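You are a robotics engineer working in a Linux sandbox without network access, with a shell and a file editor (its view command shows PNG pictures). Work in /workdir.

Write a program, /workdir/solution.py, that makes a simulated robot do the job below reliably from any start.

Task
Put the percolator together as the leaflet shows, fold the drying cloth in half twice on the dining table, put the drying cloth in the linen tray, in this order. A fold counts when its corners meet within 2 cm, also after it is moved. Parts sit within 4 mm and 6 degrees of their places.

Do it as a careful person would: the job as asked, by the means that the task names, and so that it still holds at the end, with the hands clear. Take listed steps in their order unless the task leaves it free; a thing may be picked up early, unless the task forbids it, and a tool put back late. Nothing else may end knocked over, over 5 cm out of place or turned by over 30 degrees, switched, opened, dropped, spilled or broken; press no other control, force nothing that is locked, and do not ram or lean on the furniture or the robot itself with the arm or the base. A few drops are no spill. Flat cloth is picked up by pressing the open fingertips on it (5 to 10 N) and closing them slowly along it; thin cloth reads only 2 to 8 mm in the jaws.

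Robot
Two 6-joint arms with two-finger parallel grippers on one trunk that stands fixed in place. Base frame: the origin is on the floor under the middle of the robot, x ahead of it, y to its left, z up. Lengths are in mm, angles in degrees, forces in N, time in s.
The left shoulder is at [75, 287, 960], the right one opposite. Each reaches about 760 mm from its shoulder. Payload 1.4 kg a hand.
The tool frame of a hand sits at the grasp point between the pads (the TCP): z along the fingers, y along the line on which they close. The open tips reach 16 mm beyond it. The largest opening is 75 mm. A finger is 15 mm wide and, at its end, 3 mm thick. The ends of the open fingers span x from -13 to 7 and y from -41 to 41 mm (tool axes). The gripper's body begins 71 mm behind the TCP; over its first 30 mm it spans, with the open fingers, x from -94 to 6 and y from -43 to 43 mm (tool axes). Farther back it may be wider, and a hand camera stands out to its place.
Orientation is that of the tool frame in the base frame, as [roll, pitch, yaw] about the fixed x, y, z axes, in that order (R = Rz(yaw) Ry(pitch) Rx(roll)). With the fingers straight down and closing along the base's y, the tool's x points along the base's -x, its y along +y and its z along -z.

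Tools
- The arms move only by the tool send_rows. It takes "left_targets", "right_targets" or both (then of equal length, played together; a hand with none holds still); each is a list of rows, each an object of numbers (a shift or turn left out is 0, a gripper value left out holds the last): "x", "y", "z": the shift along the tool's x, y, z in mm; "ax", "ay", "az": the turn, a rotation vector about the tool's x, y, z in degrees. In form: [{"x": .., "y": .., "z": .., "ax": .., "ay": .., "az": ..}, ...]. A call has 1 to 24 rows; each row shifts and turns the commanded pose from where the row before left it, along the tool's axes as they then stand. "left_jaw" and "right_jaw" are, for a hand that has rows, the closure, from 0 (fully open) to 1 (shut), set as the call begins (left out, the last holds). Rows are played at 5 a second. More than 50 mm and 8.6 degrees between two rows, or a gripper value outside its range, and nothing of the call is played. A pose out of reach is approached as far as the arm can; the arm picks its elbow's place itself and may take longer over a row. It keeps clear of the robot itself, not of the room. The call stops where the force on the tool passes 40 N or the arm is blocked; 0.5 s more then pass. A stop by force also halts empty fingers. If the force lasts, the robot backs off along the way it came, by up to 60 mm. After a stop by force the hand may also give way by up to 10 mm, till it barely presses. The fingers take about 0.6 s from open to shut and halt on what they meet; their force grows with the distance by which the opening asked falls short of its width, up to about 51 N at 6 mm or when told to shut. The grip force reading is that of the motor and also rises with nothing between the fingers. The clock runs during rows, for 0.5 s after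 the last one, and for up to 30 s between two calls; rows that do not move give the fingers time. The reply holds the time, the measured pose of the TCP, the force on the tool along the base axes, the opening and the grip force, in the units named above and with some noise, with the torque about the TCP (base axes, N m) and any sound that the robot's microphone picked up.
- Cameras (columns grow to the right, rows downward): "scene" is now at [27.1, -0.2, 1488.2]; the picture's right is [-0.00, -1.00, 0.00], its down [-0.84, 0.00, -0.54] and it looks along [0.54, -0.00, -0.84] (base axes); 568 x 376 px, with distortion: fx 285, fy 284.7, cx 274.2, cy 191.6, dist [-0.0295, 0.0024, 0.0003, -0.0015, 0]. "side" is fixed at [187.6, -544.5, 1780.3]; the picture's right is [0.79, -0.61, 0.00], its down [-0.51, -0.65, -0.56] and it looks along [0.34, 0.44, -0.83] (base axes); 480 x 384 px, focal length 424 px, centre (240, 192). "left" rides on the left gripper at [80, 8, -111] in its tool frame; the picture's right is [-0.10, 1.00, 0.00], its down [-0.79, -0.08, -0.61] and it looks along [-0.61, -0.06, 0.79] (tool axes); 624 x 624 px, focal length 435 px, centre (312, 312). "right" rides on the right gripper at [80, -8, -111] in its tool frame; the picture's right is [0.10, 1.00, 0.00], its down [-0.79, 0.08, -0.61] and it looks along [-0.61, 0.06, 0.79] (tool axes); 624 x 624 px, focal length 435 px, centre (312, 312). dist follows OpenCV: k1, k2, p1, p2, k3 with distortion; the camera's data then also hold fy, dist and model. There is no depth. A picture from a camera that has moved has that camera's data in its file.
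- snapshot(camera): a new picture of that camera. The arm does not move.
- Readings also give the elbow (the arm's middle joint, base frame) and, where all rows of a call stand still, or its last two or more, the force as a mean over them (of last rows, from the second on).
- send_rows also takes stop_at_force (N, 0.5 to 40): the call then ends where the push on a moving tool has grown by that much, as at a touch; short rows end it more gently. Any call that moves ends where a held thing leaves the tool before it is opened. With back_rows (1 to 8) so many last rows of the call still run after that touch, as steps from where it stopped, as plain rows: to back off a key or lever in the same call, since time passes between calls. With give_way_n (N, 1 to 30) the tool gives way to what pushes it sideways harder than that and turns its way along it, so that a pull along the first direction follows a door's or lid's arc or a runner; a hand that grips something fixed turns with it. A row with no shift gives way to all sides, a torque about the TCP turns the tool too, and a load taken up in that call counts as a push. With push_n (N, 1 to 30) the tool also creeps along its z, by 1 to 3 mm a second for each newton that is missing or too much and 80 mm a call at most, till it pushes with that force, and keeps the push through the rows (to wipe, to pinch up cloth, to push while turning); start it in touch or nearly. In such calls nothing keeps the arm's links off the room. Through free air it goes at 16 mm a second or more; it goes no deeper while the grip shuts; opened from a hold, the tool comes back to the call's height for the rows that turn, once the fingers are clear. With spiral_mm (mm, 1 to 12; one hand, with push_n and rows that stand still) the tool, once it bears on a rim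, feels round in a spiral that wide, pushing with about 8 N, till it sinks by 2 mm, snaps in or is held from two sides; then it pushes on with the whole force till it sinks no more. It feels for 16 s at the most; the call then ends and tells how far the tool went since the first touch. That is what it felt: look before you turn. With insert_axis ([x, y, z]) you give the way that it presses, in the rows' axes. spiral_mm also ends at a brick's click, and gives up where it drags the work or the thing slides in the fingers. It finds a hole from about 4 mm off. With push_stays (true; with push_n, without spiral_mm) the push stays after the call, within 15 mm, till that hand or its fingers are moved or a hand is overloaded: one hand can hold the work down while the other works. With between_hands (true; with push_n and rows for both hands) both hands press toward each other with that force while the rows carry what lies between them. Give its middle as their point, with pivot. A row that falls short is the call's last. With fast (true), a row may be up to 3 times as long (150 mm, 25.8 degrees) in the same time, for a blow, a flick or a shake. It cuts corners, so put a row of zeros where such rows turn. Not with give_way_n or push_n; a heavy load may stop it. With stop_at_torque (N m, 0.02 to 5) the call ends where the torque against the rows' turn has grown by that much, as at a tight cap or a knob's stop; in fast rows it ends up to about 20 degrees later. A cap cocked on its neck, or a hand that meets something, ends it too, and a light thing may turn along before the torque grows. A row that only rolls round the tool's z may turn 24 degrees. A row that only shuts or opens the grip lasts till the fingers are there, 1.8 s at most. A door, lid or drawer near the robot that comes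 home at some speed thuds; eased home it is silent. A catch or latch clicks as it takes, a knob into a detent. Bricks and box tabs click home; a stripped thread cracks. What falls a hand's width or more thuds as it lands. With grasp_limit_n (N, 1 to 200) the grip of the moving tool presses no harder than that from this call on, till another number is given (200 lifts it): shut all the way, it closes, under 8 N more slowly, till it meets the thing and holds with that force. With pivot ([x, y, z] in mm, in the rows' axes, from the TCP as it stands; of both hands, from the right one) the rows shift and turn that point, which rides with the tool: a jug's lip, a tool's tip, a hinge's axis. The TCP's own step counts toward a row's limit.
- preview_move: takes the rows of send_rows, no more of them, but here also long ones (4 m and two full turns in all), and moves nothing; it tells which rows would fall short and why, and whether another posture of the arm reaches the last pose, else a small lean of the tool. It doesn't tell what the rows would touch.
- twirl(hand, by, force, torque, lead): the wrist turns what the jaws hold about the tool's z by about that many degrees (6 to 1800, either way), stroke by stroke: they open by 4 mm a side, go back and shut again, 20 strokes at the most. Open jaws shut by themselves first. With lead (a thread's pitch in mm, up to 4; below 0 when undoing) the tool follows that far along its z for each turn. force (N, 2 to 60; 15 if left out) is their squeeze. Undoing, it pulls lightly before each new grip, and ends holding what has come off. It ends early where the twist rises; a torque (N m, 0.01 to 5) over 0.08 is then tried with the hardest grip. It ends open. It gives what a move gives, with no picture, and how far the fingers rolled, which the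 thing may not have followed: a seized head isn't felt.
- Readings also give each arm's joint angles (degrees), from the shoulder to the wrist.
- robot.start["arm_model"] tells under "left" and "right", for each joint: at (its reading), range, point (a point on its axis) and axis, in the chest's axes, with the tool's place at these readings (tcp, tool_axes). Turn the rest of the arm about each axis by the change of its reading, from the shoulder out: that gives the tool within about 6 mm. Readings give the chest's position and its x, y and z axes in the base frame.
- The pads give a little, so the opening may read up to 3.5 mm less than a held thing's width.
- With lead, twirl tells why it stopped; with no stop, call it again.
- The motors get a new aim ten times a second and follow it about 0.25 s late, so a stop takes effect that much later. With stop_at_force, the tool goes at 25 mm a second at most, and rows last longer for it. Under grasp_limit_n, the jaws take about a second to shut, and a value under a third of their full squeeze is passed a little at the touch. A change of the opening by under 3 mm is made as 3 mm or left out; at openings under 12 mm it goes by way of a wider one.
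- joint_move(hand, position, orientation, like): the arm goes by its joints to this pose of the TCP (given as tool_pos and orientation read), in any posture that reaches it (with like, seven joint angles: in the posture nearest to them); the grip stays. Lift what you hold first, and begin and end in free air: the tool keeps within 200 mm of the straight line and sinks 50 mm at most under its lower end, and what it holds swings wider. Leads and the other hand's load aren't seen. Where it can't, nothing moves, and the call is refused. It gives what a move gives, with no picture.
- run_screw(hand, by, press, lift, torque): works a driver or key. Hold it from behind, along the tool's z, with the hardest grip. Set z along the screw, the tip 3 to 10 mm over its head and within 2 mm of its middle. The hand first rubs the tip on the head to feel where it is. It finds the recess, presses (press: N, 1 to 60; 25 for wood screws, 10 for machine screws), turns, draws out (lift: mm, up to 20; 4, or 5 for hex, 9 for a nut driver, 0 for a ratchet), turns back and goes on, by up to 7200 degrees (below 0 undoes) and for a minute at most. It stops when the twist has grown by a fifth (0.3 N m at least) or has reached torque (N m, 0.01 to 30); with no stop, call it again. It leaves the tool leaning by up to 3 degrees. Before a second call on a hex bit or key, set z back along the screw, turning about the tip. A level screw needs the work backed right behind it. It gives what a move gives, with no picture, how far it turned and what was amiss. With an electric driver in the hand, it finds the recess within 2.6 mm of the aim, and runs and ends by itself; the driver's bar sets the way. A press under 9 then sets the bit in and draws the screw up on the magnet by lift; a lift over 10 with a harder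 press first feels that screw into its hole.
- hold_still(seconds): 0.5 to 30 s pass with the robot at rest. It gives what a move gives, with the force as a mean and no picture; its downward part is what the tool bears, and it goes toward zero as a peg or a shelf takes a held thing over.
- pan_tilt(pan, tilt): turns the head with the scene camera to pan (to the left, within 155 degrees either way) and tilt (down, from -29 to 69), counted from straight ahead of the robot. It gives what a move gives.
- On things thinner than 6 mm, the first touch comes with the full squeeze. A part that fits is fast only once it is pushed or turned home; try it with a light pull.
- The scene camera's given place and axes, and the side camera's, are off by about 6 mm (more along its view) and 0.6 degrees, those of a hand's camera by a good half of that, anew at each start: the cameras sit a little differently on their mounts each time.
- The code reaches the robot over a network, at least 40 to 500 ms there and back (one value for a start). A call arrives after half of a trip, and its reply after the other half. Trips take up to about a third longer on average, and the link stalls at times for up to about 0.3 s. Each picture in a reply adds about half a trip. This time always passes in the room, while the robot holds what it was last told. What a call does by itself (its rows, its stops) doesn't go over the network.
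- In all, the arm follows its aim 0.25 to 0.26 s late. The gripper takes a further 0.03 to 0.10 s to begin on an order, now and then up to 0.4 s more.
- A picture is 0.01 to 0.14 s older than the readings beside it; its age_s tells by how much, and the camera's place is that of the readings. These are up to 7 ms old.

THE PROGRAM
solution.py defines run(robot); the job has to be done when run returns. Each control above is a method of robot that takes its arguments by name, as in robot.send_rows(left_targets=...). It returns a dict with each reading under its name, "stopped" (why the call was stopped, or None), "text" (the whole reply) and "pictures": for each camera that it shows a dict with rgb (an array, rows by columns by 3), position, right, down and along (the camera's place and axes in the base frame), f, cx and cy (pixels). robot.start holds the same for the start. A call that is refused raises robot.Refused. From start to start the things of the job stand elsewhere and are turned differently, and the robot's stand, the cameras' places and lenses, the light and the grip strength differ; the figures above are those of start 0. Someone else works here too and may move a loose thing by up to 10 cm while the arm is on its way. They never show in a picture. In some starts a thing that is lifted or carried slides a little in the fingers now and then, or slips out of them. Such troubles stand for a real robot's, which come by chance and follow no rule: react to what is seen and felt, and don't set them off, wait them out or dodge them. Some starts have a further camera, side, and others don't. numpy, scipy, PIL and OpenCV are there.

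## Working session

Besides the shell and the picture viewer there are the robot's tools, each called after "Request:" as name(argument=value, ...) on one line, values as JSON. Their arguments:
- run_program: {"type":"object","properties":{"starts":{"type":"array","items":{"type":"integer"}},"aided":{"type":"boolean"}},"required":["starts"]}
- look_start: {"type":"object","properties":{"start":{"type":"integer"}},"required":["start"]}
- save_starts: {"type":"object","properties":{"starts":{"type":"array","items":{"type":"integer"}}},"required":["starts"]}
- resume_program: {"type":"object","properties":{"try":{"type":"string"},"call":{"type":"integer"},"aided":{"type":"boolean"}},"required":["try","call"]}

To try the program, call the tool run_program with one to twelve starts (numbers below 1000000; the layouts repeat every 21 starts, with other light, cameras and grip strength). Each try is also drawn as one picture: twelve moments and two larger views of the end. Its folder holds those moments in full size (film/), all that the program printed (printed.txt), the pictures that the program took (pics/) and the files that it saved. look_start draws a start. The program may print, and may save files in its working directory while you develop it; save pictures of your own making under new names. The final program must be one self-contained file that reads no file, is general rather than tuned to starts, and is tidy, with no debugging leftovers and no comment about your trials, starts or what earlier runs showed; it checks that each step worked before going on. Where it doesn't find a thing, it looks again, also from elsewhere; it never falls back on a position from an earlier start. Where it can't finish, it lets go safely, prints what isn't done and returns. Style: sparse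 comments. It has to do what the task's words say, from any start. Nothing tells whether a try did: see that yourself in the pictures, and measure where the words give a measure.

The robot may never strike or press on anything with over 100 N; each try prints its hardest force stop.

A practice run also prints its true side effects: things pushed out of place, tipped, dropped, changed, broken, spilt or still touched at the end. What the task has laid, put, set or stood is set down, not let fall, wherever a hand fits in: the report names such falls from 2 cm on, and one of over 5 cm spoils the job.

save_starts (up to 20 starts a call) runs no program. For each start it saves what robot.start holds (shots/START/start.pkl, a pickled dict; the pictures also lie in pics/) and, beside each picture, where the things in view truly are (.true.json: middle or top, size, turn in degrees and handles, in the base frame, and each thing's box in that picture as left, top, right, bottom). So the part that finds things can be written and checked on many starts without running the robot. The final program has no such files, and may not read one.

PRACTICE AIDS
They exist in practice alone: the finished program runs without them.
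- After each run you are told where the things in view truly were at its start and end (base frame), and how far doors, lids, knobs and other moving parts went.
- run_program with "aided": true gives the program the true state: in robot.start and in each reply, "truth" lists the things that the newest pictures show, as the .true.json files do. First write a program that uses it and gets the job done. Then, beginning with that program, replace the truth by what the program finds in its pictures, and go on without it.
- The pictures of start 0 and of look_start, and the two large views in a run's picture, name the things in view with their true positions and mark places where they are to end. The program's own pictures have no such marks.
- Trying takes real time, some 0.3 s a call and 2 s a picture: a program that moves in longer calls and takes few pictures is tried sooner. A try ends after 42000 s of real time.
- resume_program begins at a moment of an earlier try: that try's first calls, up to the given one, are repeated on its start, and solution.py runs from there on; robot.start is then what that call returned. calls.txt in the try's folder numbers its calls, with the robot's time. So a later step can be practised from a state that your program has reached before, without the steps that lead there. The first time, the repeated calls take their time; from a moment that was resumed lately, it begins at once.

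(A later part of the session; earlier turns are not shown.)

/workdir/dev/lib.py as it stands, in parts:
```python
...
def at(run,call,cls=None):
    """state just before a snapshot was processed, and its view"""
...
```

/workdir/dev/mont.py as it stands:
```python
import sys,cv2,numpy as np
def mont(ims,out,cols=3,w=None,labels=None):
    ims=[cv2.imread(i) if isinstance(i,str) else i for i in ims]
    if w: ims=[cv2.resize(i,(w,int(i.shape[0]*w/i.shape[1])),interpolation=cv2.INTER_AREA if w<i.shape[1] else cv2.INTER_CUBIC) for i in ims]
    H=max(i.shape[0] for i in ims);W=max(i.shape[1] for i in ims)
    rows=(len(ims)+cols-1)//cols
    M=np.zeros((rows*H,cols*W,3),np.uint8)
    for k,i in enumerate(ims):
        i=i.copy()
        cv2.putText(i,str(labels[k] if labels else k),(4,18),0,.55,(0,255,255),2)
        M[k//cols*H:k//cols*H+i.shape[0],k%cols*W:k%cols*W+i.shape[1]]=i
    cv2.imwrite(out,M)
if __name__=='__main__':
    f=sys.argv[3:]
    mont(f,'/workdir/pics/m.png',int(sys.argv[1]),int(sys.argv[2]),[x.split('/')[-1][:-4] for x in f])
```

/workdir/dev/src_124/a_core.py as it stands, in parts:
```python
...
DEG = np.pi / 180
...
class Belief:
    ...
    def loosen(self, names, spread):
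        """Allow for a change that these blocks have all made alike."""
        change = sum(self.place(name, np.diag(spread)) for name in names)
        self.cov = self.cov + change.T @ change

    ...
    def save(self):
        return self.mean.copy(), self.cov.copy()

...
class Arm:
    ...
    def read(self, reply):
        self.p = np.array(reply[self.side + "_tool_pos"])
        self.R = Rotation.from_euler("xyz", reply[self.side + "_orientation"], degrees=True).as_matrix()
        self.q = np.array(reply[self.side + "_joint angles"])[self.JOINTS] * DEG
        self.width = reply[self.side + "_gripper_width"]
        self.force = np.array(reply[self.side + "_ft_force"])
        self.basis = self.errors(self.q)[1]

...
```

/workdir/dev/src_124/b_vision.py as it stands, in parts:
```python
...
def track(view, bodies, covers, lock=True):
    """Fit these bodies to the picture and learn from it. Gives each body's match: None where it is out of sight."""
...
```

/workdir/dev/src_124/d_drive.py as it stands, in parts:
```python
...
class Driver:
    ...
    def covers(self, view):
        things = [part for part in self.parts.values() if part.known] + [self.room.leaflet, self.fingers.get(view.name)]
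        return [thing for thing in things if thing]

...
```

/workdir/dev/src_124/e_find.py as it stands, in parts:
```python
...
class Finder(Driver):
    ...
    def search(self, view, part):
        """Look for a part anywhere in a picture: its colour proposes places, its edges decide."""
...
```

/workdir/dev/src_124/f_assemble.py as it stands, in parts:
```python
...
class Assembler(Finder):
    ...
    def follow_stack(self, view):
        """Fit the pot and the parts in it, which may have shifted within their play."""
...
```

```bash
cd /workdir && sed -n 1,330p dev/src/b_vision.py
```

```text
class Shape:
    """A body of revolution: its section (radius, height), the corners that show as rims, the sides as outlines."""

    GRAIN = 4

    def __init__(self, section, rims, sides):
        self.section, self.rims, self.sides = np.array(section, float), rims, sides
        self.radius, self.height = self.section.max(0)
        solid = np.zeros((int(self.height + 20) * self.GRAIN, int(self.radius + 10) * self.GRAIN), np.uint8)
        cv2.fillPoly(solid, [np.int32((self.section + [0, 10]) * self.GRAIN * 16)], 1, shift=4)
        self.field = np.float32(distance_transform_edt(1 - solid) - distance_transform_edt(solid)) / self.GRAIN

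    def distance(self, points):
        r, z = np.hypot(points[..., 0], points[..., 1]), points[..., 2] + 10
        column = np.minimum(r * self.GRAIN + 0.5, self.field.shape[1] - 1).astype(int)
        row = np.clip(z * self.GRAIN + 0.5, 0, len(self.field) - 1).astype(int)
        return self.field[row, column] + np.maximum(np.hypot(r - column / self.GRAIN, z - row / self.GRAIN) - 0.2, 0)

    def depth(self, rise, height):
        """How far the lowest point lies under the axis at this height; rise is the axis' upward part."""
        (r, z), rise = self.section.T, np.asarray(rise)[..., None]
        return (r * np.sqrt(np.maximum(1 - rise ** 2, 0)) - (z - height) * rise).max(-1)

    def marks(self, tilt=0.0, turn=0.0):
        """Points on the body, with sign 1, and on the table before and beside it, with sign -1."""
        outline, middle, R = polyline(self.section, 0.5), self.height / 2, facing(turn, 180 - tilt)
        weights, turns = np.cumsum(outline[:, 0]), level(np.arange(48) * 137.5)
        r, z = outline[np.searchsorted(weights, (np.arange(48) + 0.5) / 48 * weights[-1])].T
        body = (0.85 * r[:, None] * turns + (z[:, None] - middle) * UP) @ R.T + self.depth(R[2, 2], middle) * UP
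        ring = (1.15 * max(self.radius, middle * bool(tilt)) + 6) * level(np.linspace(65, 295, 16))
        return np.vstack([body, ring]), np.r_[np.ones(48), -np.ones(16)]

    def edges(self, eye, step):
        """Points and tangents of the edges for a camera at eye."""
        reach, toward = np.hypot(eye[0], eye[1]) + 1e-6, np.arctan2(eye[1], eye[0])
        slopes, found = np.diff(self.section, axis=0), []
        for k in self.rims:
            r, z = self.section[abs(k)]
            angles = np.linspace(0, 2 * np.pi, max(12, int(2 * np.pi * r / step)), endpoint=False)
            if k < 0:
                lit = [dz * (reach * np.cos(angles - toward) - r) - dr * (eye[2] - z) for dr, dz in slopes[-k - 1:-k + 1]]
                angles = angles[lit[0] * lit[1] < 0]
            found += [(r, z, a, 0, 0, 1) for a in angles]
        for k in self.sides:
            (r, z), (dr, dz) = self.section[k], slopes[k]
            graze, count = (r + dr / dz * (eye[2] - z)) / reach, max(1, int(np.hypot(dr, dz) / step))
            if abs(graze) < 1:
                found += [(r + t * dr, z + t * dz, toward + side * np.arccos(graze), dr, dz, 0)
                          for t in (np.arange(count) + 0.5) / count for side in (-1, 1)]
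        r, z, a, dr, dz, da = np.array(found).T
        c, s = np.cos(a), np.sin(a)
        return np.c_[r * c, r * s, z], unit(np.c_[dr * c - da * s, dr * s + da * c, dz])

    def hides(self, points, eye):
        rays, middle, size = unit(eye - points), UP * self.height / 2, np.hypot(self.radius, self.height / 2)
        along = ((middle - points) * rays).sum(1)
        near = (norm(points + along[:, None] * rays - middle) < size) & (along > -size) & (along < norm(eye - points))
        steps = np.maximum(along[near, None] + np.arange(-size, size, 1.2), 0.9)
        near[near] = (self.distance(points[near, None] + steps[..., None] * rays[near, None]) < -0.3).any(1)
        return near


SHAPES = {
    "pot": Shape([(0, 0), (47.1, 0), (47.1, 114.8), (44, 114.8), (44, 4), (0, 4)], [1, 2, 3], [1]),
    "stem": Shape([(0, 0), (41.3, 0), (41.6, 2.8), (4.9, 11.5), (4.9, 46), (10.8, 46), (11, 50.3), (4.95, 50.4), (5.05, 127.3),
                   (3.55, 130.7), (0, 130.7)], [1, 2, 5, 6, 9], [2, 3, 5, 7, 8]),
    "spring": Shape([(7, 0), (8.3, 0.4), (8.45, 1), (8.45, 17.4), (7.9, 18.4), (6.9, 19.1), (6.35, 18.6), (6, 17.6), (5.7, 1.3),
                     (7, 0)], [-1, -2, -3, -4, -5, -6, -7], [2]),
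    "cup": Shape([(5.4, 0), (29.1, 0), (29.1, 40), (26, 40), (26, 3), (8.7, 3), (8.7, 38), (5.4, 38), (5.4, 0)], [1, 2, 3, 6, 7], [1]),
    "plate": Shape([(5.35, 0), (29.4, 0), (29.5, 3.15), (11, 3.1), (11, 14.05), (5.35, 14.05), (5.35, 0)], [1, 2, 3, 4, 5], [3]),
    "lid": Shape([(39, 0), (42.2, 0), (42.2, 6.5), (47.2, 6.1), (48, 9.85), (14.37, 32.55), (14.55, 45.95), (10.1, 45.95),
                  (10, 33), (0, 33), (0, 30), (12, 30), (39, 11)], [1, -3, 4, 5, 6, 7], [1, 4, 5]),
    "knob": Shape([(0, 0), (9, 0), (9.85, 1.1), (9.85, 8.3), (14.2, 8.5), (14.8, 11.5), (13.97, 21.8), (9.75, 28.3), (0, 29.5)],
                  [-1, -2, -4, -5, -6, -7], [1, 2, 4, 5, 6]),
}


# Mean and spread of each thing's colour, as View.tints counts it.
TINTS = {
    "table": [(0, 0, -0.1), (0.1, 0.13, 0.45)],
    "pot": [(0.27, 0.32, -0.9), (0.16, 0.13, 0.6)],
    "stem": [(0.13, 0.15, -0.3), (0.08, 0.08, 0.6)],
    "spring": [(-0.36, -0.36, -0.85), (0.16, 0.2, 0.45)],
    "cup": [(0.11, 0.12, -1.2), (0.12, 0.12, 0.5)],
    "plate": [(-0.15, -0.62, -0.4), (0.13, 0.25, 0.6)],
    "lid": [(0.36, 0.4, -0.7), (0.18, 0.15, 0.5)],
    "knob": [(-0.37, -0.54, -0.35), (0.13, 0.22, 0.4)],
}


# Per part that can topple: the tilts at which it comes to rest, the likeliest first; the height and the width at
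# which it is then taken; and the tilt from which it stands up by itself.
Fall = namedtuple("Fall", "rests grip width safe")
FALLS = {
    "stem": Fall((106, 38, 18), 75.0, 9.8, 30.0),
    "spring": Fall((90,), 9.5, 17.2, 18.0),
    "cup": Fall((90, 180), 20.0, 58.0, 25.0),
    "plate": Fall((180,), 1.5, 3.1, 60.0),
    "knob": Fall((93, 60, 175), 15.0, 29.3, 14.0),
}


class Part:
    """One part of the percolator: on the table, riding in a hand or seated on another part."""

    def __init__(self, name, belief):
        self.name, self.belief, self.shape = name, belief, SHAPES[name]
        self.carrier, self.hold, self.frame, self.pivot = None, None, EYE, 0.0
        self.known = self.sure = self.upset = self.toppled = False
        belief.reset(name, 0, np.ones(5))

    @property
    def seated(self):
        return isinstance(self.carrier, Part)

    def put(self, place, spread, carrier=None):
        """Its place counts in the room, or from the foot of the part that carries it."""
        self.carrier, self.frame, self.pivot, self.known, self.toppled = carrier, EYE, 0.0, True, False
        self.belief.reset(self.name, np.r_[place, 0, 0], [spread, spread, 0.1] + [(0.25 if carrier else 0.03) * DEG] * 2)

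    def lay(self, place, yaw, tilt, spread):
        """Toppled, with its middle over a place and its top toward yaw. It then counts down, aside and along."""
        self.carrier, self.frame, self.pivot, self.known, self.toppled = None, facing(yaw, 90), self.shape.height / 2, True, True
        middle = place + self.shape.depth(np.cos(tilt * DEG), self.pivot) * UP
        self.belief.reset(self.name, np.r_[middle @ self.frame, 0, (tilt - 90) * DEG], [0.7, spread, spread, 10 * DEG * (tilt < 180), 3 * DEG])

    def loosen(self, spread):
        self.belief.loosen([self.name], spread * np.array([0, 1, 1, DEG, 0] if self.toppled else [1, 1, 0, 0, 0]))

    def rests(self):
        """The tilts and turns in which it may be resting, each with its rank."""
        tilts = [0, *(FALLS[self.name].rests if self.upset and self.name in FALLS else ())]
        return {(tilt, turn): rank for rank, tilt in enumerate(tilts) for turn in range(0, 360 if 0 < tilt < 170 else 1, 24)}

    def attach(self, arm):
        """From here on its place counts from the TCP, in upright axes with y along the jaws' travel."""
        (p, R), (tool_p, tool_R) = self.pose(), arm.pose()
        ahead = unit(np.cross(tool_R[:, 1], R[:, 2]))
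        axis = R[:, 2] if self.name == "knob" else np.cross(ahead, tool_R[:, 1])
        self.carrier, self.frame = arm, tool_R.T @ np.c_[ahead, np.cross(axis, ahead), axis]
        self.pivot, self.hold = (tool_p - p) @ axis, np.r_[(p - tool_p) @ ahead, 0, 0, 0, 0]
        self.belief.reset(self.name, self.hold, np.zeros(5))

    def clamp(self, arm):
        """It rides in a hand that holds its rim by the faces, with its top toward the lower finger."""
        axis = -np.sign(arm.R[2, 1]) * EYE[1]
        self.carrier, self.frame, self.pivot = arm, np.c_[UP, np.cross(axis, UP), axis], FALLS[self.name].grip
        self.belief.reset(self.name, [self.shape.radius, 0, 0, 0, 0], np.zeros(5))

    def anchor(self):
        p, R = self.carrier.pose() if self.carrier else (np.zeros(3), EYE)
        return p + R @ self.frame @ self.belief[self.name][:3], R @ self.frame

    def pose(self):
        p, R = self.anchor()
        R = R @ rot(np.r_[self.belief[self.name][3:], 0])
        return p - self.pivot * R[:, 2], R

    def at(self, height=0.0):
        p, R = self.pose()
        return p + height * R[:, 2]

    def spot(self):
        """The point of the table under its middle."""
        return self.at(self.shape.height / 2) * [1, 1, 0] + TABLE * UP

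    def twist(self):
        own = self.belief.place(self.name, twists(*self.anchor())[:, :5])
        return own + self.carrier.twist() if self.carrier else own

    def edges(self, eye, step):
        return self.shape.edges(eye, step)

    def hides(self, points, eye):
        p, R = self.pose()
        return self.shape.hides((points - p) @ R, (eye - p) @ R)


class Flat:
    """A thing that lies flat on the table."""

    def __init__(self, name, belief):
        self.name, self.belief, self.known = name, belief, False
        belief.reset(name, 0, np.ones(3))

    def put(self, place, yaw, spread):
        self.known = True
        self.belief.reset(self.name, [*place[:2], yaw * DEG], [spread, spread, spread / 250])

    def pose(self):
        x, y, yaw = self.belief[self.name]
        return np.array([x, y, TABLE]), rot(UP * yaw)

    def at(self, *offset):
        p, R = self.pose()
        return p + R @ offset

    def twist(self):
        return self.belief.place(self.name, twists(self.pose()[0], EYE)[:, [0, 1, 5]])


class Cloth(Flat):
    """The drying cloth, or the part of it that lies on top. Its stripes run along its y; they and its ends are wavy."""

    HALF = np.array([140.5, 201.5])
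    STRIPES = np.clip(38.5 * np.arange(8)[:, None] - [152.1, 130.6], -138.7, None)
    WAVE = np.arange(-200, 201, 40), [-2.5, 0, 2.6, 2.4, 2.2, 5.6, 9.1, 7.3, 2.5, 0.6, 3.2]
    BOW = STRIPES.mean(1), [-0.5, 2.3, 7.3, 10.3, 8.6, 6.5, 6, 4.5]
    CORNER = np.array([140.7, -199.3, 0])

    def unwaved(self, x, y):
        return x - np.interp(y + 0.156 * x, *self.WAVE), y - np.interp(x, *self.BOW)

    def dark(self, x, y):
        x, y = self.unwaved(x, y)
        return ((self.STRIPES[:, 0] < x[..., None]) & (x[..., None] < self.STRIPES[:, 1])).any(-1) & (np.abs(y) < self.HALF[1])

    def edges(self, eye, step):
        """Points and tangents round the bands that are being fitted, clockwise."""
        points = []
        for (near, far), ends in itertools.product(self.bands, (-1, 1)):
            side, end = far if ends > 0 else near, ends * self.HALF[1]
            points += [(side, y, 0, -ends, 0) for y in np.arange(-180, 191, 10)]
            points += [(x, end + np.interp(x, *self.BOW), ends, 0, 0) for x in np.arange(near + 5, far - 4, 3)]
        x, y, *tangents = np.array([point for point in points if self.span[0] < point[1] < self.span[1]]).T
        return np.c_[x + np.interp(y + 0.156 * x, *self.WAVE), y, self.height + 0 * x], np.array(tangents).T

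    def align(self, view, covers, prior, mask, errors, bands, span=(-250, 250), height=1.0):
        """Fit these bands to a mask. Gives the share of their edges that are in place."""
        self.bands, self.span, self.height = bands, span, height
        field = np.float32(distance_transform_edt(1 - mask) - distance_transform_edt(mask))
        field -= 0.5 * np.sign(field) + 1.0
        for error in errors:
            outline = Outline(view, self, covers)
            if len(outline.points) < 16:
                return 0.0
            pixels, normals, motion, twist = outline.projected()
            moves = np.einsum("nk,nkt->nt", normals, motion)
            scale = norm(moves[:, :3])
            offsets = sample(field, pixels[None])[0] / scale
            weights = np.sqrt(min(1, 30 / len(pixels)) / (error ** 2 + offsets ** 2))
            self.belief.update(prior, moves * (weights / scale)[:, None] @ twist, offsets * weights)
        return np.mean(np.abs(offsets) < 2.5)

    def fit(self, view, covers):
        """Fit the open cloth to a picture, by its outline and then by its stripes."""
        teal, hull, prior = view.teal(), np.zeros(view.size[::-1], np.uint8), self.belief.save()
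        pixels = np.argwhere(teal)[:, ::-1]
        pixels = pixels[(np.abs((view.cast(pixels) - self.pose()[0]) @ self.pose()[1])[:, :2] < self.HALF + 60).all(1)]
        if len(pixels) < 500:
            return 0.0
        cv2.fillPoly(hull, [cv2.convexHull(np.int32(pixels))], 1)
        self.align(view, covers, prior, hull, (12, 8, 5, 4), [self.STRIPES.ravel()[[0, -1]]])
        match = self.align(view, covers, prior, teal, (3, 2, 1.2, 1.2), self.STRIPES)
        if match < MATCH:
            self.belief.restore(prior)
        return match

    def strays(self, view, covers):
        """The share of the dark stripes in a picture that lies beside the open cloth's place."""
        p, R = self.pose()
        beyond = (np.abs((view.cloth(covers=covers) - p) @ R)[:, :2] - self.HALF).max(1)
        return np.sum((beyond > 18) & (beyond < 110)) / (np.sum(beyond < 110) + 500)

    def flanks(self, view, tip, shifts):
        """How much cloth lies flat on either side of a ridge, by how far the stripes have been drawn in."""
        p, R = self.pose()
        middle = (tip - p) @ R * [1, 1, 0]
        for side in (-1, 1):
            points = middle + grid(side * np.arange(22, 140, 2), np.arange(-30, 41, 5), [2]).reshape(1, -1, 3)
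            pixels = view.project(p + points @ R.T)
            seen = view.shows(pixels, 2) & (sample(view.free(), pixels) > 0.9)
            x, y = np.broadcast_arrays(points[seen, 0] + side * shifts[:, None], points[seen, 1])
            agreement = (self.dark(x, y) == (sample(np.float32(view.teal()), pixels)[seen] > 0.5)).mean(1)
            yield self.HALF[0] - side * middle[0] - shifts[(agreement - 0.0008 * np.abs(shifts - shifts[16])).argmax()]

    def flap_marks(self, half, height):
        """Points round the free corner that lies on top: of the far half (1) after one fold, of the near (-1) after two."""
        points = grid(np.arange(-115, 30, 4), np.arange(-30, 100, 6), [height]).reshape(-1, 3)
        return points, np.where(self.dark(*(half * (points + self.CORNER)).T[:2]), 1.0, -1.0)

    def fit_flap(self, view, covers, half, corner, yaw, height):
        """Fit the layer on top, from a guess at its free corner. Gives that corner, the layer's axes and the match."""
        self.put(corner - rot(UP * yaw * DEG) @ self.CORNER, yaw + 90 * (1 - half), 6)
        bands = self.STRIPES[4:] if half > 0 else self.STRIPES[:3]
        match = self.align(view, covers, self.belief.save(), view.teal(), (4, 3, 2, 1.2, 1.2), bands,
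                           sorted([-250 * half, -105 * half]), height)
        return self.at(*half * self.CORNER), rot(UP * heading(half * self.pose()[1][:, 0]) * DEG), match


class Tray(Flat):
    """The linen tray; its x runs along its length."""

    HALF, WALL, FLOOR, HEIGHT = np.array([135.0, 105.0]), 8.0, 7.0, 30.0

    def ring(self, beyond, height, step):
        x, y = self.HALF + beyond
        return polyline([(x, y, height), (-x, y, height), (-x, -y, height), (x, -y, height), (x, y, height)], step)

    def marks(self):
        rim, outside = self.ring(-self.WALL / 2, self.HEIGHT, 30), self.ring(16, self.HEIGHT / 2, 30)
        return np.vstack([rim, outside]), np.r_[np.ones(len(rim)), -np.ones(len(outside))]

    def edges(self, eye, step):
        points, tangents = [], []
        for axis, sign in itertools.product((0, 1), (-1, 1)):
            out, along, half = sign * EYE[axis], EYE[1 - axis], self.HALF[axis]
            lines = [(half, self.HEIGHT), (half - self.WALL, self.HEIGHT),
                     (half, 0) if eye @ out > half else (half - self.WALL, self.FLOOR)]
            for (reach, height), t in itertools.product(lines, np.arange(20, self.HALF[1 - axis] - 20, 3 * step)):
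                points += [reach * out + height * UP + side * t * along for side in (-1, 1)]
                tangents += [along, along]
        return np.array(points), np.array(tangents)


class Leaflet:
    """The board that leans at the back of the table, given by the middle of its foot."""

    HALF, LENGTH, SLOPE = 210.0, 305.0, np.array([0.515, 0, 0.857])

    def __init__(self, foot, yaw):
        self.foot, self.R = foot, rot(UP * yaw * DEG)

    @classmethod
    def marks(cls):
        """Points on its nine drawings, with sign 1, and between them, with sign -1."""
        cells = [(across, up) for across in range(-3, 4) for up in range(1, 7) if (across, up) != (2, 6)]
        return (np.array([65 * across * EYE[1] + 44 * up * cls.SLOPE for across, up in cells]),
```

```bash
cd /workdir && sed -n 330,604p dev/src/b_vision.py; cat dev/lib.py
```

```text
        return (np.array([65 * across * EYE[1] + 44 * up * cls.SLOPE for across, up in cells]),
                np.array([1.0 if across % 2 == 0 and up % 2 else -1.0 for across, up in cells]))

    def hides(self, points, eye):
        axes = self.R @ np.c_[self.SLOPE, EYE[1], np.cross(EYE[1], self.SLOPE)]
        points, eye = (points - self.foot) @ axes, (eye - self.foot) @ axes
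        share = eye[2] / np.minimum(eye[2] - points[:, 2:], -1e-3)
        hit = eye + share * (points - eye)
        return (share[:, 0] < 1) & (np.abs(hit[:, 1]) < self.HALF + 5) & (hit[:, 0] < self.LENGTH + 10)

    def distance(self, points):
        x, y, z = np.moveaxis((points - self.foot) @ self.R, -1, 0)
        board = np.max([self.SLOPE[0] * z - self.SLOPE[2] * x, -x, z - self.LENGTH * self.SLOPE[2], 0 * x], 0)
        return np.minimum(np.hypot(board, np.maximum(np.abs(y) - self.HALF, 0)) - 5, 200 - x)


class Fingers:
    """The fingers as a camera sees them; y counts outward from a finger's inner face."""

    LINES = [
        (1, [(5.37, 2.32, 16), (5.2, 5.01, 1.75), (5.49, 7.26, -12.1), (5.59, 15.14, -31.31), (5.63, 24.36, -53.47)]),
        (1, [(4.52, -0.07, 15.33), (-4.97, -0.1, 15.29)]),
        (1, [(-6.53, -0.09, 14.44), (-13.73, -0.08, 6.82), (-19.43, -0.02, 0.46), (-28.02, 0.44, -9.86),
             (-39.26, 1.16, -22.54), (-49.12, 0.83, -39.35)]),
        (-1, [(5.45, 2.66, 16), (5.35, 5.24, 2.3), (5.51, 7.76, -12.33), (5.57, 14.37, -28.24), (5.57, 22.08, -46.59)]),
        (-1, [(4.47, 0.28, 15.17), (-5.03, 0.26, 15.15)]),
        (-1, [(-6.02, 0.2, 14.03), (-13.03, 0.23, 6.59), (-18.71, 0.31, 0.54), (-26.8, 0.77, -9.66)]),
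    ]
    DEPTHS = [-70, -57, -45, -31, -22, -12, 0, 14, 16]
    THICKNESS = [26, 26, 21, 15, 11.5, 7.5, 5.3, 2.9, 2.6]
    FAR_SIDE = [-94, -94, -62, -45, -39, -30, -19.5, -6.5, -5]

    def __init__(self, arm):
        self.arm, self.name = arm, "fingers"
        self.pose, self.twist = arm.pose, arm.twist

    def edges(self, eye, step):
        points, tangents = [], []
        for side, line in self.LINES:
            line = (np.array(line) + [0, self.arm.width / 2, 0]) * [1, side * self.arm.mirror, 1]
            for a, b in zip(line, line[1:]):
                count = int(norm(b - a) / 1.5)
                points += [a + (b - a) * (k + 0.5) / count for k in range(count)]
                tangents += [b - a] * count
        return np.array(points), unit(np.array(tangents))

    def hides(self, points, eye):
        p, R = self.pose()
        points, eye = (points - p) @ R, (eye - p) @ R
        z = np.arange(17.0, -63, -1.5)
        share = (z - eye[2]) / np.maximum(points[:, 2:] - eye[2], 1e-3)
        x, y = (eye[k] + share * (points[:, k:k + 1] - eye[k]) for k in (0, 1))
        y = np.abs(y) - self.arm.width / 2
        inside = ((y > -0.4) & (y < np.interp(z, self.DEPTHS, self.THICKNESS) + 1.5) & (x < 6.5)
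                  & (x > np.interp(z, self.DEPTHS, self.FAR_SIDE) - 1.5) & (share < 1))
        return inside.any(1) | (x[:, -1] < 9)


class View:
    """One picture, with its camera's pose as it is believed to be."""

    def __init__(self, picture, name, belief, arm=None):
        self.name, self.belief, self.arm = name, belief, arm
        self.f, self.centre = picture["f"], np.array([picture["cx"], picture["cy"]]) - 0.5
        self.given, self.rgb = picture_pose(picture), np.asarray(picture["rgb"], np.uint8)
        if "dist" in picture:
            lens = np.array([[self.f, 0, self.centre[0]], [0, picture.get("fy", self.f), self.centre[1]], [0, 0, 1]])
            ideal = np.array([[self.f, 0, self.centre[0]], [0, self.f, self.centre[1]], [0, 0, 1]])
            maps = cv2.initUndistortRectifyMap(lens, np.array(picture["dist"], float), EYE, ideal,
                                               self.rgb.shape[1::-1], cv2.CV_32FC1)
            self.rgb = cv2.remap(self.rgb, *maps, cv2.INTER_CUBIC, borderMode=cv2.BORDER_REPLICATE)
        self.size = np.array(self.rgb.shape[1::-1])
        self.image = cv2.GaussianBlur(np.sqrt(self.rgb.astype(np.float32) + 8) * 16, (0, 0), 0.7)
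        self.maps = {}
        if arm:
            arm.R = self.given[1] @ arm.mount[1].T
            arm.p = self.given[0] - arm.R @ arm.mount[0]
            belief.reset(arm.side + " play", 0, arm.PLAY)
        elif name not in belief.index:
            belief.reset(name, 0, [5, 5, 8] + [0.6 * DEG] * 3)

    def pose(self):
        if self.arm:
            (p, R), error = self.arm.pose(), self.belief[self.name + " mount"]
            return p + R @ (self.arm.mount[0] + error[:3]), R @ rot(error[3:]) @ self.arm.mount[1]
        (p, R), error = self.given, self.belief[self.name]
        return p + R @ error[:3], R @ rot(error[3:])

    def twist(self):
        if self.arm:
            own = twists(self.pose()[0], self.arm.pose()[1])
            return self.arm.twist() + self.belief.place(self.name + " mount", own)
        return self.belief.place(self.name, twists(*self.pose()))

    def project(self, points):
        p, R = self.pose()
        seen = (points - p) @ R
        return seen[..., :2] / np.maximum(seen[..., 2:], 1) * self.f + self.centre

    def cast(self, pixels, height=TABLE):
        """Where the rays through these pixels meet a level plane."""
        p, R = self.pose()
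        rays = (np.asarray(pixels) - self.centre) / self.f @ R[:, :2].T + R[:, 2]
        return p + rays * (height - p[2]) / np.minimum(rays[..., 2:], -1e-3)

    def shows(self, pixels, margin=5):
        return ((pixels > margin) & (pixels < self.size - 1 - margin)).all(-1)

    def motion(self, points):
        """How the pixels of these points move per unit of twist: n x 2 x 6."""
        p, R = self.pose()
        seen = (points - p) @ R
        depth = np.maximum(seen[:, 2], 1)[:, None, None]
        shift = (R.T[:2] - seen[:, :2, None] / depth * R[:, 2]) * self.f / depth
        return np.concatenate([shift, np.cross(points[:, None], shift)], -1)

    def free(self):
        """1 for the pixels that the camera's own hand leaves free."""
        if "free" not in self.maps:
            pixels = grid(*(np.arange(4.0, size, 8) for size in self.size))
            hidden = np.zeros(pixels.shape[:2], bool)
            if self.arm:
                hidden = Fingers(self.arm).hides(self.cast(pixels.reshape(-1, 2)), self.pose()[0]).reshape(hidden.shape)
            self.maps["free"] = cv2.resize(cv2.erode(np.float32(~hidden.T), None), tuple(map(int, self.size)))
        return self.maps["free"]

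    def tints(self):
        """Logs of green to red, of blue to green and of the brightness, less those of the table top."""
        if "tints" not in self.maps:
            r, g, b = np.log(cv2.GaussianBlur(self.rgb.astype(np.float32) + 8, (0, 0), 0.7)).transpose(2, 0, 1)
            tints, wood = np.dstack([g - r, b - g, (r + g + b) / 3]), np.array([-0.04, -0.08, 5.1])
            pixels = self.project(grid(np.arange(290, 660, 8), np.arange(-380, 560, 8), [TABLE]).reshape(1, -1, 3))
            seen = sample(tints, pixels)[self.shows(pixels) & (sample(self.free(), pixels) > 0.9)]
            seen = seen[(np.abs(seen - wood) < [0.2, 0.25, 0.8]).all(1)]
            self.maps["tints"] = tints - np.float32(np.median(np.vstack([seen, [wood] * 20]), 0))
        return self.maps["tints"]

    def likeness(self, name):
        """How much each pixel has this thing's colour, from 0 to 1."""
        tint, spread = np.float32(TINTS[name])
        return np.exp(-0.5 * np.square((self.tints() - tint) / spread).sum(2))

    def teal(self):
        tints = self.tints()
        return cv2.morphologyEx(np.uint8((tints[..., 0] > 0.42) & (tints[..., 1] < 0.5 * tints[..., 0] + 0.05)), cv2.MORPH_OPEN, np.ones((2, 2)))

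    def cloth(self, height=TABLE + 2, covers=()):
        """The points of the cloth's dark stripes, taken to lie at this height, less those that things mirror."""
        points = self.cast(np.argwhere(self.teal())[:, ::-1], height)
        for cover in covers:
            points = points[~cover.hides(points, self.pose()[0])]
        return points

    def match(self, tone, marks, places, yaws, floor):
        """For each place and yaw: how well a tone picture follows the signs of the marks, from -1 to 1."""
        points, signs = marks
        pixels = self.project(places[:, None] + points @ rot(np.multiply.outer(yaws * DEG, UP)).swapaxes(-1, -2))
        values, weights = sample(np.dstack([tone, self.free()]), pixels).transpose(2, 0, 1)
        weights = weights * self.shows(pixels, 1)
        shares = [weights[:, signs == sign].mean(1) + 1e-6 for sign in (1, -1)]
        high, low = ((values * weights)[:, signs == sign].mean(1) / share for sign, share in zip((1, -1), shares))
        scatter = (np.square(values - np.where(signs > 0, high[:, None], low[:, None])) * weights).mean(1)
        contrast = (high - low) / np.sqrt((high - low) ** 2 + 4 * scatter + floor ** 2)
        return contrast * np.clip(2 * np.minimum(*shares) - 0.4, 0, 1)

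    def directions(self, blur):
        """Edge strength by doubled angle, as two channels."""
        if blur not in self.maps:
            smooth = cv2.GaussianBlur(self.image, (0, 0), min(0.6 * blur, 1.3))
            gx, gy = cv2.Sobel(smooth, -1, 1, 0) / 8, cv2.Sobel(smooth, -1, 0, 1) / 8
            xx, xy, yy = (gx * gx).mean(2), (gx * gy).mean(2), (gy * gy).mean(2)
            field = np.dstack([xx - yy, 2 * xy]) / (xx + yy + 9)[..., None]
            self.maps[blur] = cv2.GaussianBlur(field, (0, 0), 0.6 * blur) if blur > 1.5 else field
        return self.maps[blur]

    def nearest_edges(self, pixels, normals, reach):
        """Offsets along the normals to the best edge within reach, and the edges' strength from 0 to 1."""
        steps = np.arange(-reach - 1.5, reach + 1.6, 0.5)
        line = pixels[:, None] + steps[:, None] * normals[:, None]
        sideways = normals[:, None, ::-1] * [-1.2, 1.2]
        profile = sum(sample(self.image, line + k * sideways, cv2.INTER_CUBIC) for k in (-1, 0, 1)) / 3
        slope = np.sqrt(np.square(profile[:, 2:] - profile[:, :-2]).mean(2))
        middle = slope[:, 1:-1]
        merit = ((middle > slope[:, :-2]) & (middle >= slope[:, 2:])) * middle / (middle + 8)
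        best, rows = (merit * np.exp(-0.5 * (steps[2:-2] / (0.6 * reach)) ** 2)).argmax(1), np.arange(len(pixels))
        a, b, c = (slope[rows, best + k] for k in range(3))
        offsets = steps[best + 2] + np.clip(0.25 * (a - c) / np.minimum(a - 2 * b + c, -1e-6), -0.5, 0.5)
        return offsets, (merit[rows, best] > 0) * np.clip((b - 2) / 8, 0, 1)


def sample(image, pixels, how=cv2.INTER_LINEAR):
    return cv2.remap(image, pixels.astype(np.float32), None, how, borderMode=cv2.BORDER_REPLICATE)


class Outline:
    """The edges of one body that a view should show."""

    def __init__(self, view, body, covers):
        self.view, self.body = view, body
        (p, R), eye = body.pose(), view.pose()[0]
        points, tangents = body.edges((eye - p) @ R, max(norm(eye - p) - 40, 60) * 3.2 / view.f)
        world = points @ R.T + p
        seen = view.shows(view.project(world)) & ((world - eye) @ view.pose()[1][:, 2] > 25)
        for cover in covers:
            seen[seen] = ~cover.hides(world[seen], eye)
        self.points, self.tangents = points[seen], tangents[seen]

    def projected(self):
        p, R = self.body.pose()
        world = self.points @ R.T + p
        pixels = self.view.project(world)
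        along = unit(self.view.project(world + 0.1 * self.tangents @ R.T) - pixels)
        return pixels, along[:, ::-1] * [-1, 1], self.view.motion(world), self.body.twist() - self.view.twist()

    def lock(self, belief):
        """Search all poses that the belief allows, from coarse to fine, and move its mean to the best."""
        pixels, normals, motion, twist = self.projected()
        pick = slice(None, None, 1 + len(pixels) // 130)
        pixels, normals, motion = pixels[pick], normals[pick], motion[pick].reshape(-1, 6)
        values, vectors = np.linalg.eigh(belief.cov)
        root = vectors * np.sqrt(np.maximum(values, 0))
        u, s, vt = np.linalg.svd(motion @ twist @ root, full_matrices=False)
        modes, spread = (u * s)[:, :6].T.reshape(6, -1, 2), s[:6] / np.sqrt(len(pixels))
        doubled = np.c_[normals[:, 0] ** 2 - normals[:, 1] ** 2, 2 * normals.prod(1)]
        blurs = [b for b in (24, 12, 6, 3, 1.5) if np.prod(1 + 2 * np.floor(3.5 * spread / b + 0.3)) < 15000] or [24]
        best, spans = np.zeros((1, 6)), np.floor(3.5 * spread / blurs[-1] + 0.3)
        for blur in [b for b in (24, 12, 6, 3, 1.5) if b <= blurs[-1]]:
            grid = itertools.product(*(np.arange(-n, n + 1) * blur / (s + 1e-9) for n, s in zip(spans, spread)))
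            tries = (best[:, None] + np.array(list(grid))).reshape(-1, 6)[:32000]
            field = sample(self.view.directions(blur), pixels + np.tensordot(tries, modes, 1))
            merit = np.einsum("tnk,nk->t", field, doubled) / len(pixels) * np.exp(-0.015 * np.square(tries).sum(1))
            best, spans = tries[np.argsort(-merit)[:20]], 1.0 * (spread > blur / 6)
        belief.mean = belief.mean + root @ vt[:6].T @ best[0]

    def measure(self, reach):
        """Rows and misses for the filter, and the share of the edges that lie where they should."""
        pixels, normals, motion, twist = self.projected()
        offsets, strength = self.view.nearest_edges(pixels, normals, reach)
        weights = strength / np.sqrt(1 + (offsets / (0.25 * reach)) ** 2)
        weights *= np.sqrt(min(1, 30 / (np.square(weights).sum() + 1e-9))) / 0.35
        moves = np.einsum("nk,nkt->nt", normals, motion) * weights[:, None]
        table = np.c_[moves @ twist, offsets * weights]
        # A body may look a little thicker or thinner than it is, which must not be taken for depth.
        swell = 0.2 * (moves[:, :3] * (unit(self.points * [1, 1, 0]) @ self.body.pose()[1].T)).sum(1)
        table -= (1 - 1 / np.sqrt(1 + swell @ swell)) * np.outer(unit(swell), unit(swell) @ table)
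        allowed = np.clip(0.012 * np.ptp(pixels, axis=0).max() / 2, 0.9, 1.6) if isinstance(self.body, Part) else 0.9
        return table[:, :-1], table[:, -1], np.mean(np.minimum(1, 3 * strength) * (np.abs(offsets) < allowed))


def refine(belief, prior, outlines, reaches):
    for reach in reaches:
        rows, misses, shares = zip(*(outline.measure(reach) for outline in outlines))
        belief.update(prior, np.vstack(rows), np.hstack(misses))
    return shares


def track(view, bodies, covers, lock=True):
    """Fit these bodies to the picture and learn from it. Gives each body's match: None where it is out of sight."""
    belief, matches, found = view.belief, {}, []
    first = belief.save()
    for body in bodies:
        prior, outline = belief.save(), Outline(view, body, covers)
        matches[body.name] = None
        if len(outline.points) >= 16 and lock:
            outline.lock(belief)
            outline = Outline(view, body, covers)
        if len(outline.points) >= 16:
            matches[body.name] = refine(belief, prior, [outline], (4, 3, 2, 2))[0]
        if (matches[body.name] or 0) > MATCH:
            found.append(outline)
        else:
            belief.restore(prior)
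    if len(found) > 1:
        refine(belief, first, found, (2, 2))
    return matches
import glob,pickle,json,sys,time
for _f in sorted(glob.glob('/workdir/dev/src/[a-y]_*.py')): exec(compile(open(_f).read(),_f,'exec'))
sys.path.insert(0,'/workdir/dev')
from mont import mont
np.set_printoptions(suppress=True,precision=2,linewidth=170)
NAMES={'coffee pot':'pot','pump stem':'stem','copper spring':'spring','coffee filter cup':'cup','spreader plate':'plate','coffee pot lid':'lid','amber knob':'knob'}
def things(st):
    T={}
    for f in glob.glob(f'/workdir/shots/{st}/pics/*.true.json'):
        for t in json.load(open(f))['things']: T[NAMES.get(t['name'],t['name'])]=t
    return T
def start(st): return pickle.load(open(f'/workdir/shots/{st}/start.pkl','rb'))
def draw(view,bodies,covers,k=1):
    im=cv2.resize(view.rgb[...,::-1],None,fx=k,fy=k,interpolation=cv2.INTER_CUBIC)
    for b in bodies:
        o=Outline(view,b,covers if b.name!='fingers' else [])
        if len(o.points):
            for x in o.projected()[0]: cv2.circle(im,tuple(np.int32(((x+.5)*k-.5)*16)),10,(0,0,255),-1,shift=4)
    return im
def at(run,call,cls=None):
    """state just before a snapshot was processed, and its view"""
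    d=glob.glob(f'/workdir/runs/{run}')[0]; st,cam,pic,T=_load(f'{d}/s{call:03d}.pkl'); cls=cls or globals().get('Job') or globals().get('Folder') or Assembler; j=cls.__new__(cls); vars(j).update(st)
    for f in j.fingers.values(): f.__init__(f.arm)
    for p in j.parts.values(): vars(p).setdefault('upset',False); vars(p).setdefault('toppled',False)
    S=sorted(glob.glob(d+'/s[0-9]*.pkl')); P=[p for p in sorted(glob.glob(d+'/pics/*.png')) if '/000_' not in p][-len(S):]
    pic['rgb']=cv2.imread(P[S.index(f'{d}/s{call:03d}.pkl')])[...,::-1]; j.T=T
    return j,View(pic,cam,j.belief,j.arms.get(cam))
```

```bash
cd /workdir && cat > dev/q30.py <<'EOF'
from lib import *
import re
for pat in sys.argv[1:]:
  for d in sorted(glob.glob(f'/workdir/runs/{pat}_*')):
    L=open(d+'/log.txt').read()
    m=re.search(r'KEEP assembled call (\d+)',L)
    if not m: continue
    c=int(m[1]); run=d.split('/')[-1]
    try: j,v=at(run,c)
    except Exception as e: print(run,e); continue
    m0=j.follow_stack(v); lid,knob=j.parts['lid'],j.parts['knob']
    s=j.belief.save()
    j.belief.loosen(['lid'],[1,1,1.5,3*DEG,3*DEG])
    m1=track(v,[lid,knob],j.covers(v))
    print(run,{k:round(float(x or 0),2) for k,x in m0.items() if k in('lid','knob','pot')},{k:round(float(x or 0),2) for k,x in m1.items()},j.belief['lid'][:3],j.belief['lid'][3:]/DEG,j.belief['knob'][:3],re.findall(r'SEATED knob.*\] (\[.*)',L)[-1])
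EOF
cd dev && python3 q30.py 119 124 125
```

```text
119_start148 {'lid': 0.99, 'pot': 0.99, 'knob': 1.0} {'lid': 0.99, 'knob': 1.0} [ -0.54  -0.02 108.25] [-0.04  0.08] [-0.09 -0.11 37.4 ] [1.0, 0.0, 145.0] tilt 0
119_start149 {'lid': 0.98, 'pot': 0.98, 'knob': 0.99} {'lid': 0.98, 'knob': 0.99} [  0.05   0.08 108.18] [-0.04  0.03] [-0.06 -0.48 37.4 ] [1.0, 0.0, 145.0] tilt 0
119_start150 {'lid': 0.99, 'pot': 0.99, 'knob': 0.93} {'lid': 0.99, 'knob': 0.92} [ -1.51   0.22 108.05] [0.03 0.08] [ 0.33 -0.39 37.42] [1.0, 0.0, 145.0] tilt 0
119_start151 {'lid': 0.81, 'pot': 0.82, 'knob': 0.89} {'lid': 0.81, 'knob': 0.89} [ -1.55  -0.58 107.92] [-0.14  0.13] [ 0.04 -0.03 37.35] [2.0, 0.0, 145.0] tilt 0
119_start152 {'lid': 0.83, 'pot': 0.91, 'knob': 0.98} {'lid': 0.84, 'knob': 0.98} [ -0.91  -0.31 108.08] [-0.03 -0.03] [-0.34 -0.32 37.33] [0.0, 0.0, 145.0] tilt 0
119_start153 {'lid': 0.93, 'pot': 0.93, 'knob': 0.96} {'lid': 0.97, 'knob': 0.96} [ -0.36   0.48 107.83] [ 0.07 -0.01] [-0.42 -0.02 37.39] [1.0, 1.0, 145.0] tilt 0
119_start155 {'lid': 0.93, 'pot': 0.93, 'knob': 0.89} {'lid': 0.93, 'knob': 0.83} [  0.09  -0.33 107.91] [-0.09 -0.45] [-0.11 -0.2  37.43] [1.0, 0.0, 145.0] tilt 0
119_start156 {'lid': 0.97, 'pot': 0.97, 'knob': 0.93} {'lid': 0.97, 'knob': 0.97} [ -0.03  -0.61 108.29] [ 0.09 -0.44] [-0.31 -0.46 37.41] [2.0, -1.0, 145.0] tilt 0
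119_start157 {'lid': 0.93, 'pot': 0.93, 'knob': 0.83} {'lid': 0.94, 'knob': 0.85} [  0.38  -0.41 107.97] [ 0.27 -0.58] [-0.04 -0.21 37.42] [2.0, 0.0, 145.0] tilt 0
124_start158 {'lid': 0.97, 'pot': 0.97, 'knob': 0.98} {'lid': 0.97, 'knob': 0.98} [  0.01  -0.74 108.21] [-0.01 -0.06] [-0.19  0.16 37.42] [2.0, 0.0, 145.0] tilt 0
124_start159 {'lid': 0.99, 'pot': 0.99, 'knob': 0.89} {'lid': 0.99, 'knob': 0.93} [ -0.35  -0.87 108.36] [ 0.15 -0.38] [-0.14 -0.42 37.41] [1.0, 0.0, 145.0] tilt 0
124_start160 {'lid': 0.95, 'pot': 0.95, 'knob': 0.88} {'lid': 0.95, 'knob': 0.9} [ -0.     0.07 108.13] [-0.11 -0.15] [-0.25 -0.14 37.4 ] [3.0, 0.0, 145.0] tilt 0
124_start161 {'lid': 0.99, 'pot': 0.99, 'knob': 0.92} {'lid': 0.99, 'knob': 0.92} [  0.23  -0.14 107.99] [ 0.08 -0.06] [-0.09 -0.4  37.41] [2.0, 0.0, 145.0] tilt 0
124_start162 {'lid': 0.99, 'pot': 0.99, 'knob': 0.98} {'lid': 0.99, 'knob': 1.0} [ -0.26  -0.49 108.27] [-0.23 -0.15] [-0.47  0.34 37.4 ] [2.0, -1.0, 145.0] tilt 0
124_start163 {'lid': 0.95, 'pot': 0.95, 'knob': 0.88} {'lid': 0.96, 'knob': 0.88} [ -0.09   0.09 108.01] [-0.08 -0.01] [-0.13 -0.37 37.41] [2.0, 0.0, 145.0] tilt 0
124_start164 {'lid': 0.9, 'pot': 0.9, 'knob': 0.71} {'lid': 0.97, 'knob': 0.64} [ -0.36  -0.62 107.5 ] [-0.1  -0.33] [-0.22  0.09 37.44] [1.0, 0.0, 145.0] tilt 0
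124_start165 {'lid': 0.98, 'pot': 0.98, 'knob': 1.0} {'lid': 0.99, 'knob': 1.0} [ -0.31   0.2  108.12] [-0.4  -0.45] [-0.26  0.01 37.4 ] [2.0, 0.0, 145.0] tilt 0
124_start166 {'lid': 0.86, 'pot': 0.86, 'knob': 0.93} {'lid': 0.87, 'knob': 0.92} [ -0.1   -0.19 107.9 ] [-0.21 -0.59] [-0.17  0.09 37.42] [1.0, 1.0, 145.0] tilt 0
124_start167 {'lid': 0.96, 'pot': 0.96, 'knob': 0.83} {'lid': 0.96, 'knob': 0.81} [ -0.03  -0.39 107.77] [-0.06 -0.45] [-0.32 -0.28 37.41] [1.0, 0.0, 145.0] tilt 0
124_start168 {'lid': 0.97, 'pot': 0.97, 'knob': 1.0} {'lid': 0.94, 'knob': 1.0} [ -0.29  -0.46 108.02] [-0.02 -0.  ] [-0.08 -0.03 37.39] [3.0, 0.0, 145.0] tilt 0
124_start169 {'lid': 0.98, 'pot': 0.98, 'knob': 0.89} {'lid': 0.99, 'knob': 0.83} [ -0.1   -0.51 107.61] [ 0.01 -0.41] [-0.41 -0.5  37.39] [1.0, -1.0, 145.0] tilt 0
125_start170 {'lid': 0.98, 'pot': 0.98, 'knob': 0.91} {'lid': 0.98, 'knob': 0.9} [  0.07   0.27 108.1 ] [ 0.12 -0.29] [-0.59 -0.21 37.4 ] [1.0, 1.0, 145.0] tilt 0
125_start171 {'lid': 1.0, 'pot': 1.0, 'knob': 0.96} {'lid': 1.0, 'knob': 0.96} [  0.08  -0.23 108.27] [ 0.01 -0.14] [-0.05 -0.49 37.41] [1.0, 0.0, 145.0] tilt 0
125_start172 {'lid': 0.81, 'pot': 0.91, 'knob': 0.9} {'lid': 0.81, 'knob': 0.87} [ -0.62  -0.18 107.99] [ 0.13 -0.05] [-0.2  -0.35 37.32] [2.0, -1.0, 145.0] tilt 0
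125_start173 {'lid': 0.66, 'pot': 0.95, 'knob': 0.7} {'lid': 0.95, 'knob': 0.9} [  3.56  -0.75 111.52] [-0.49 -4.7 ] [-0.44  0.12 37.28] [0.0, 0.0, 147.0] tilt 5
125_start174 {'lid': 0.97, 'pot': 0.97, 'knob': 0.99} {'lid': 0.94, 'knob': 0.98} [ -0.14  -0.45 108.02] [-0.09  0.05] [ 0.04 -0.08 37.4 ] [2.0, 0.0, 145.0] tilt 0
125_start176 {'lid': 0.91, 'pot': 0.91, 'knob': 0.99} {'lid': 0.91, 'knob': 0.99} [ -0.01  -0.02 108.15] [ 0.17 -0.21] [-0.24 -0.42 37.41] [1.0, 0.0, 145.0] tilt 0
125_start177 {'lid': 0.94, 'pot': 0.94, 'knob': 0.71} {'lid': 0.94, 'knob': 0.79} [ -0.13  -0.74 108.28] [-0.03 -0.18] [ 0.07  0.01 37.41] [3.0, 0.0, 145.0] tilt 0
125_start178 {'lid': 0.99, 'pot': 0.99, 'knob': 0.96} {'lid': 0.99, 'knob': 0.94} [  0.32  -0.39 107.91] [ 0.01 -0.23] [-0.36 -0.17 37.4 ] [2.0, 0.0, 145.0] tilt 0
125_start179 {'lid': 0.98, 'pot': 0.98, 'knob': 1.0} {'lid': 0.98, 'knob': 1.0} [ -0.18  -0.1  108.4 ] [ 0.13 -0.  ] [-0.14 -0.25 37.4 ] [2.0, 0.0, 145.0] tilt 0
125_start181 {'lid': 0.97, 'pot': 0.97, 'knob': 0.97} {'lid': 0.97, 'knob': 0.97} [  0.33  -0.35 108.19] [0.03 0.12] [-0.16  0.11 37.38] [3.0, -1.0, 145.0] tilt 0
125_start183 {'lid': 0.98, 'pot': 0.98, 'knob': 0.92} {'lid': 0.99, 'knob': 0.95} [ -0.14  -0.63 108.09] [-0.04 -0.44] [-0.52 -0.11 37.39] [2.0, -1.0, 145.0] tilt 0
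```

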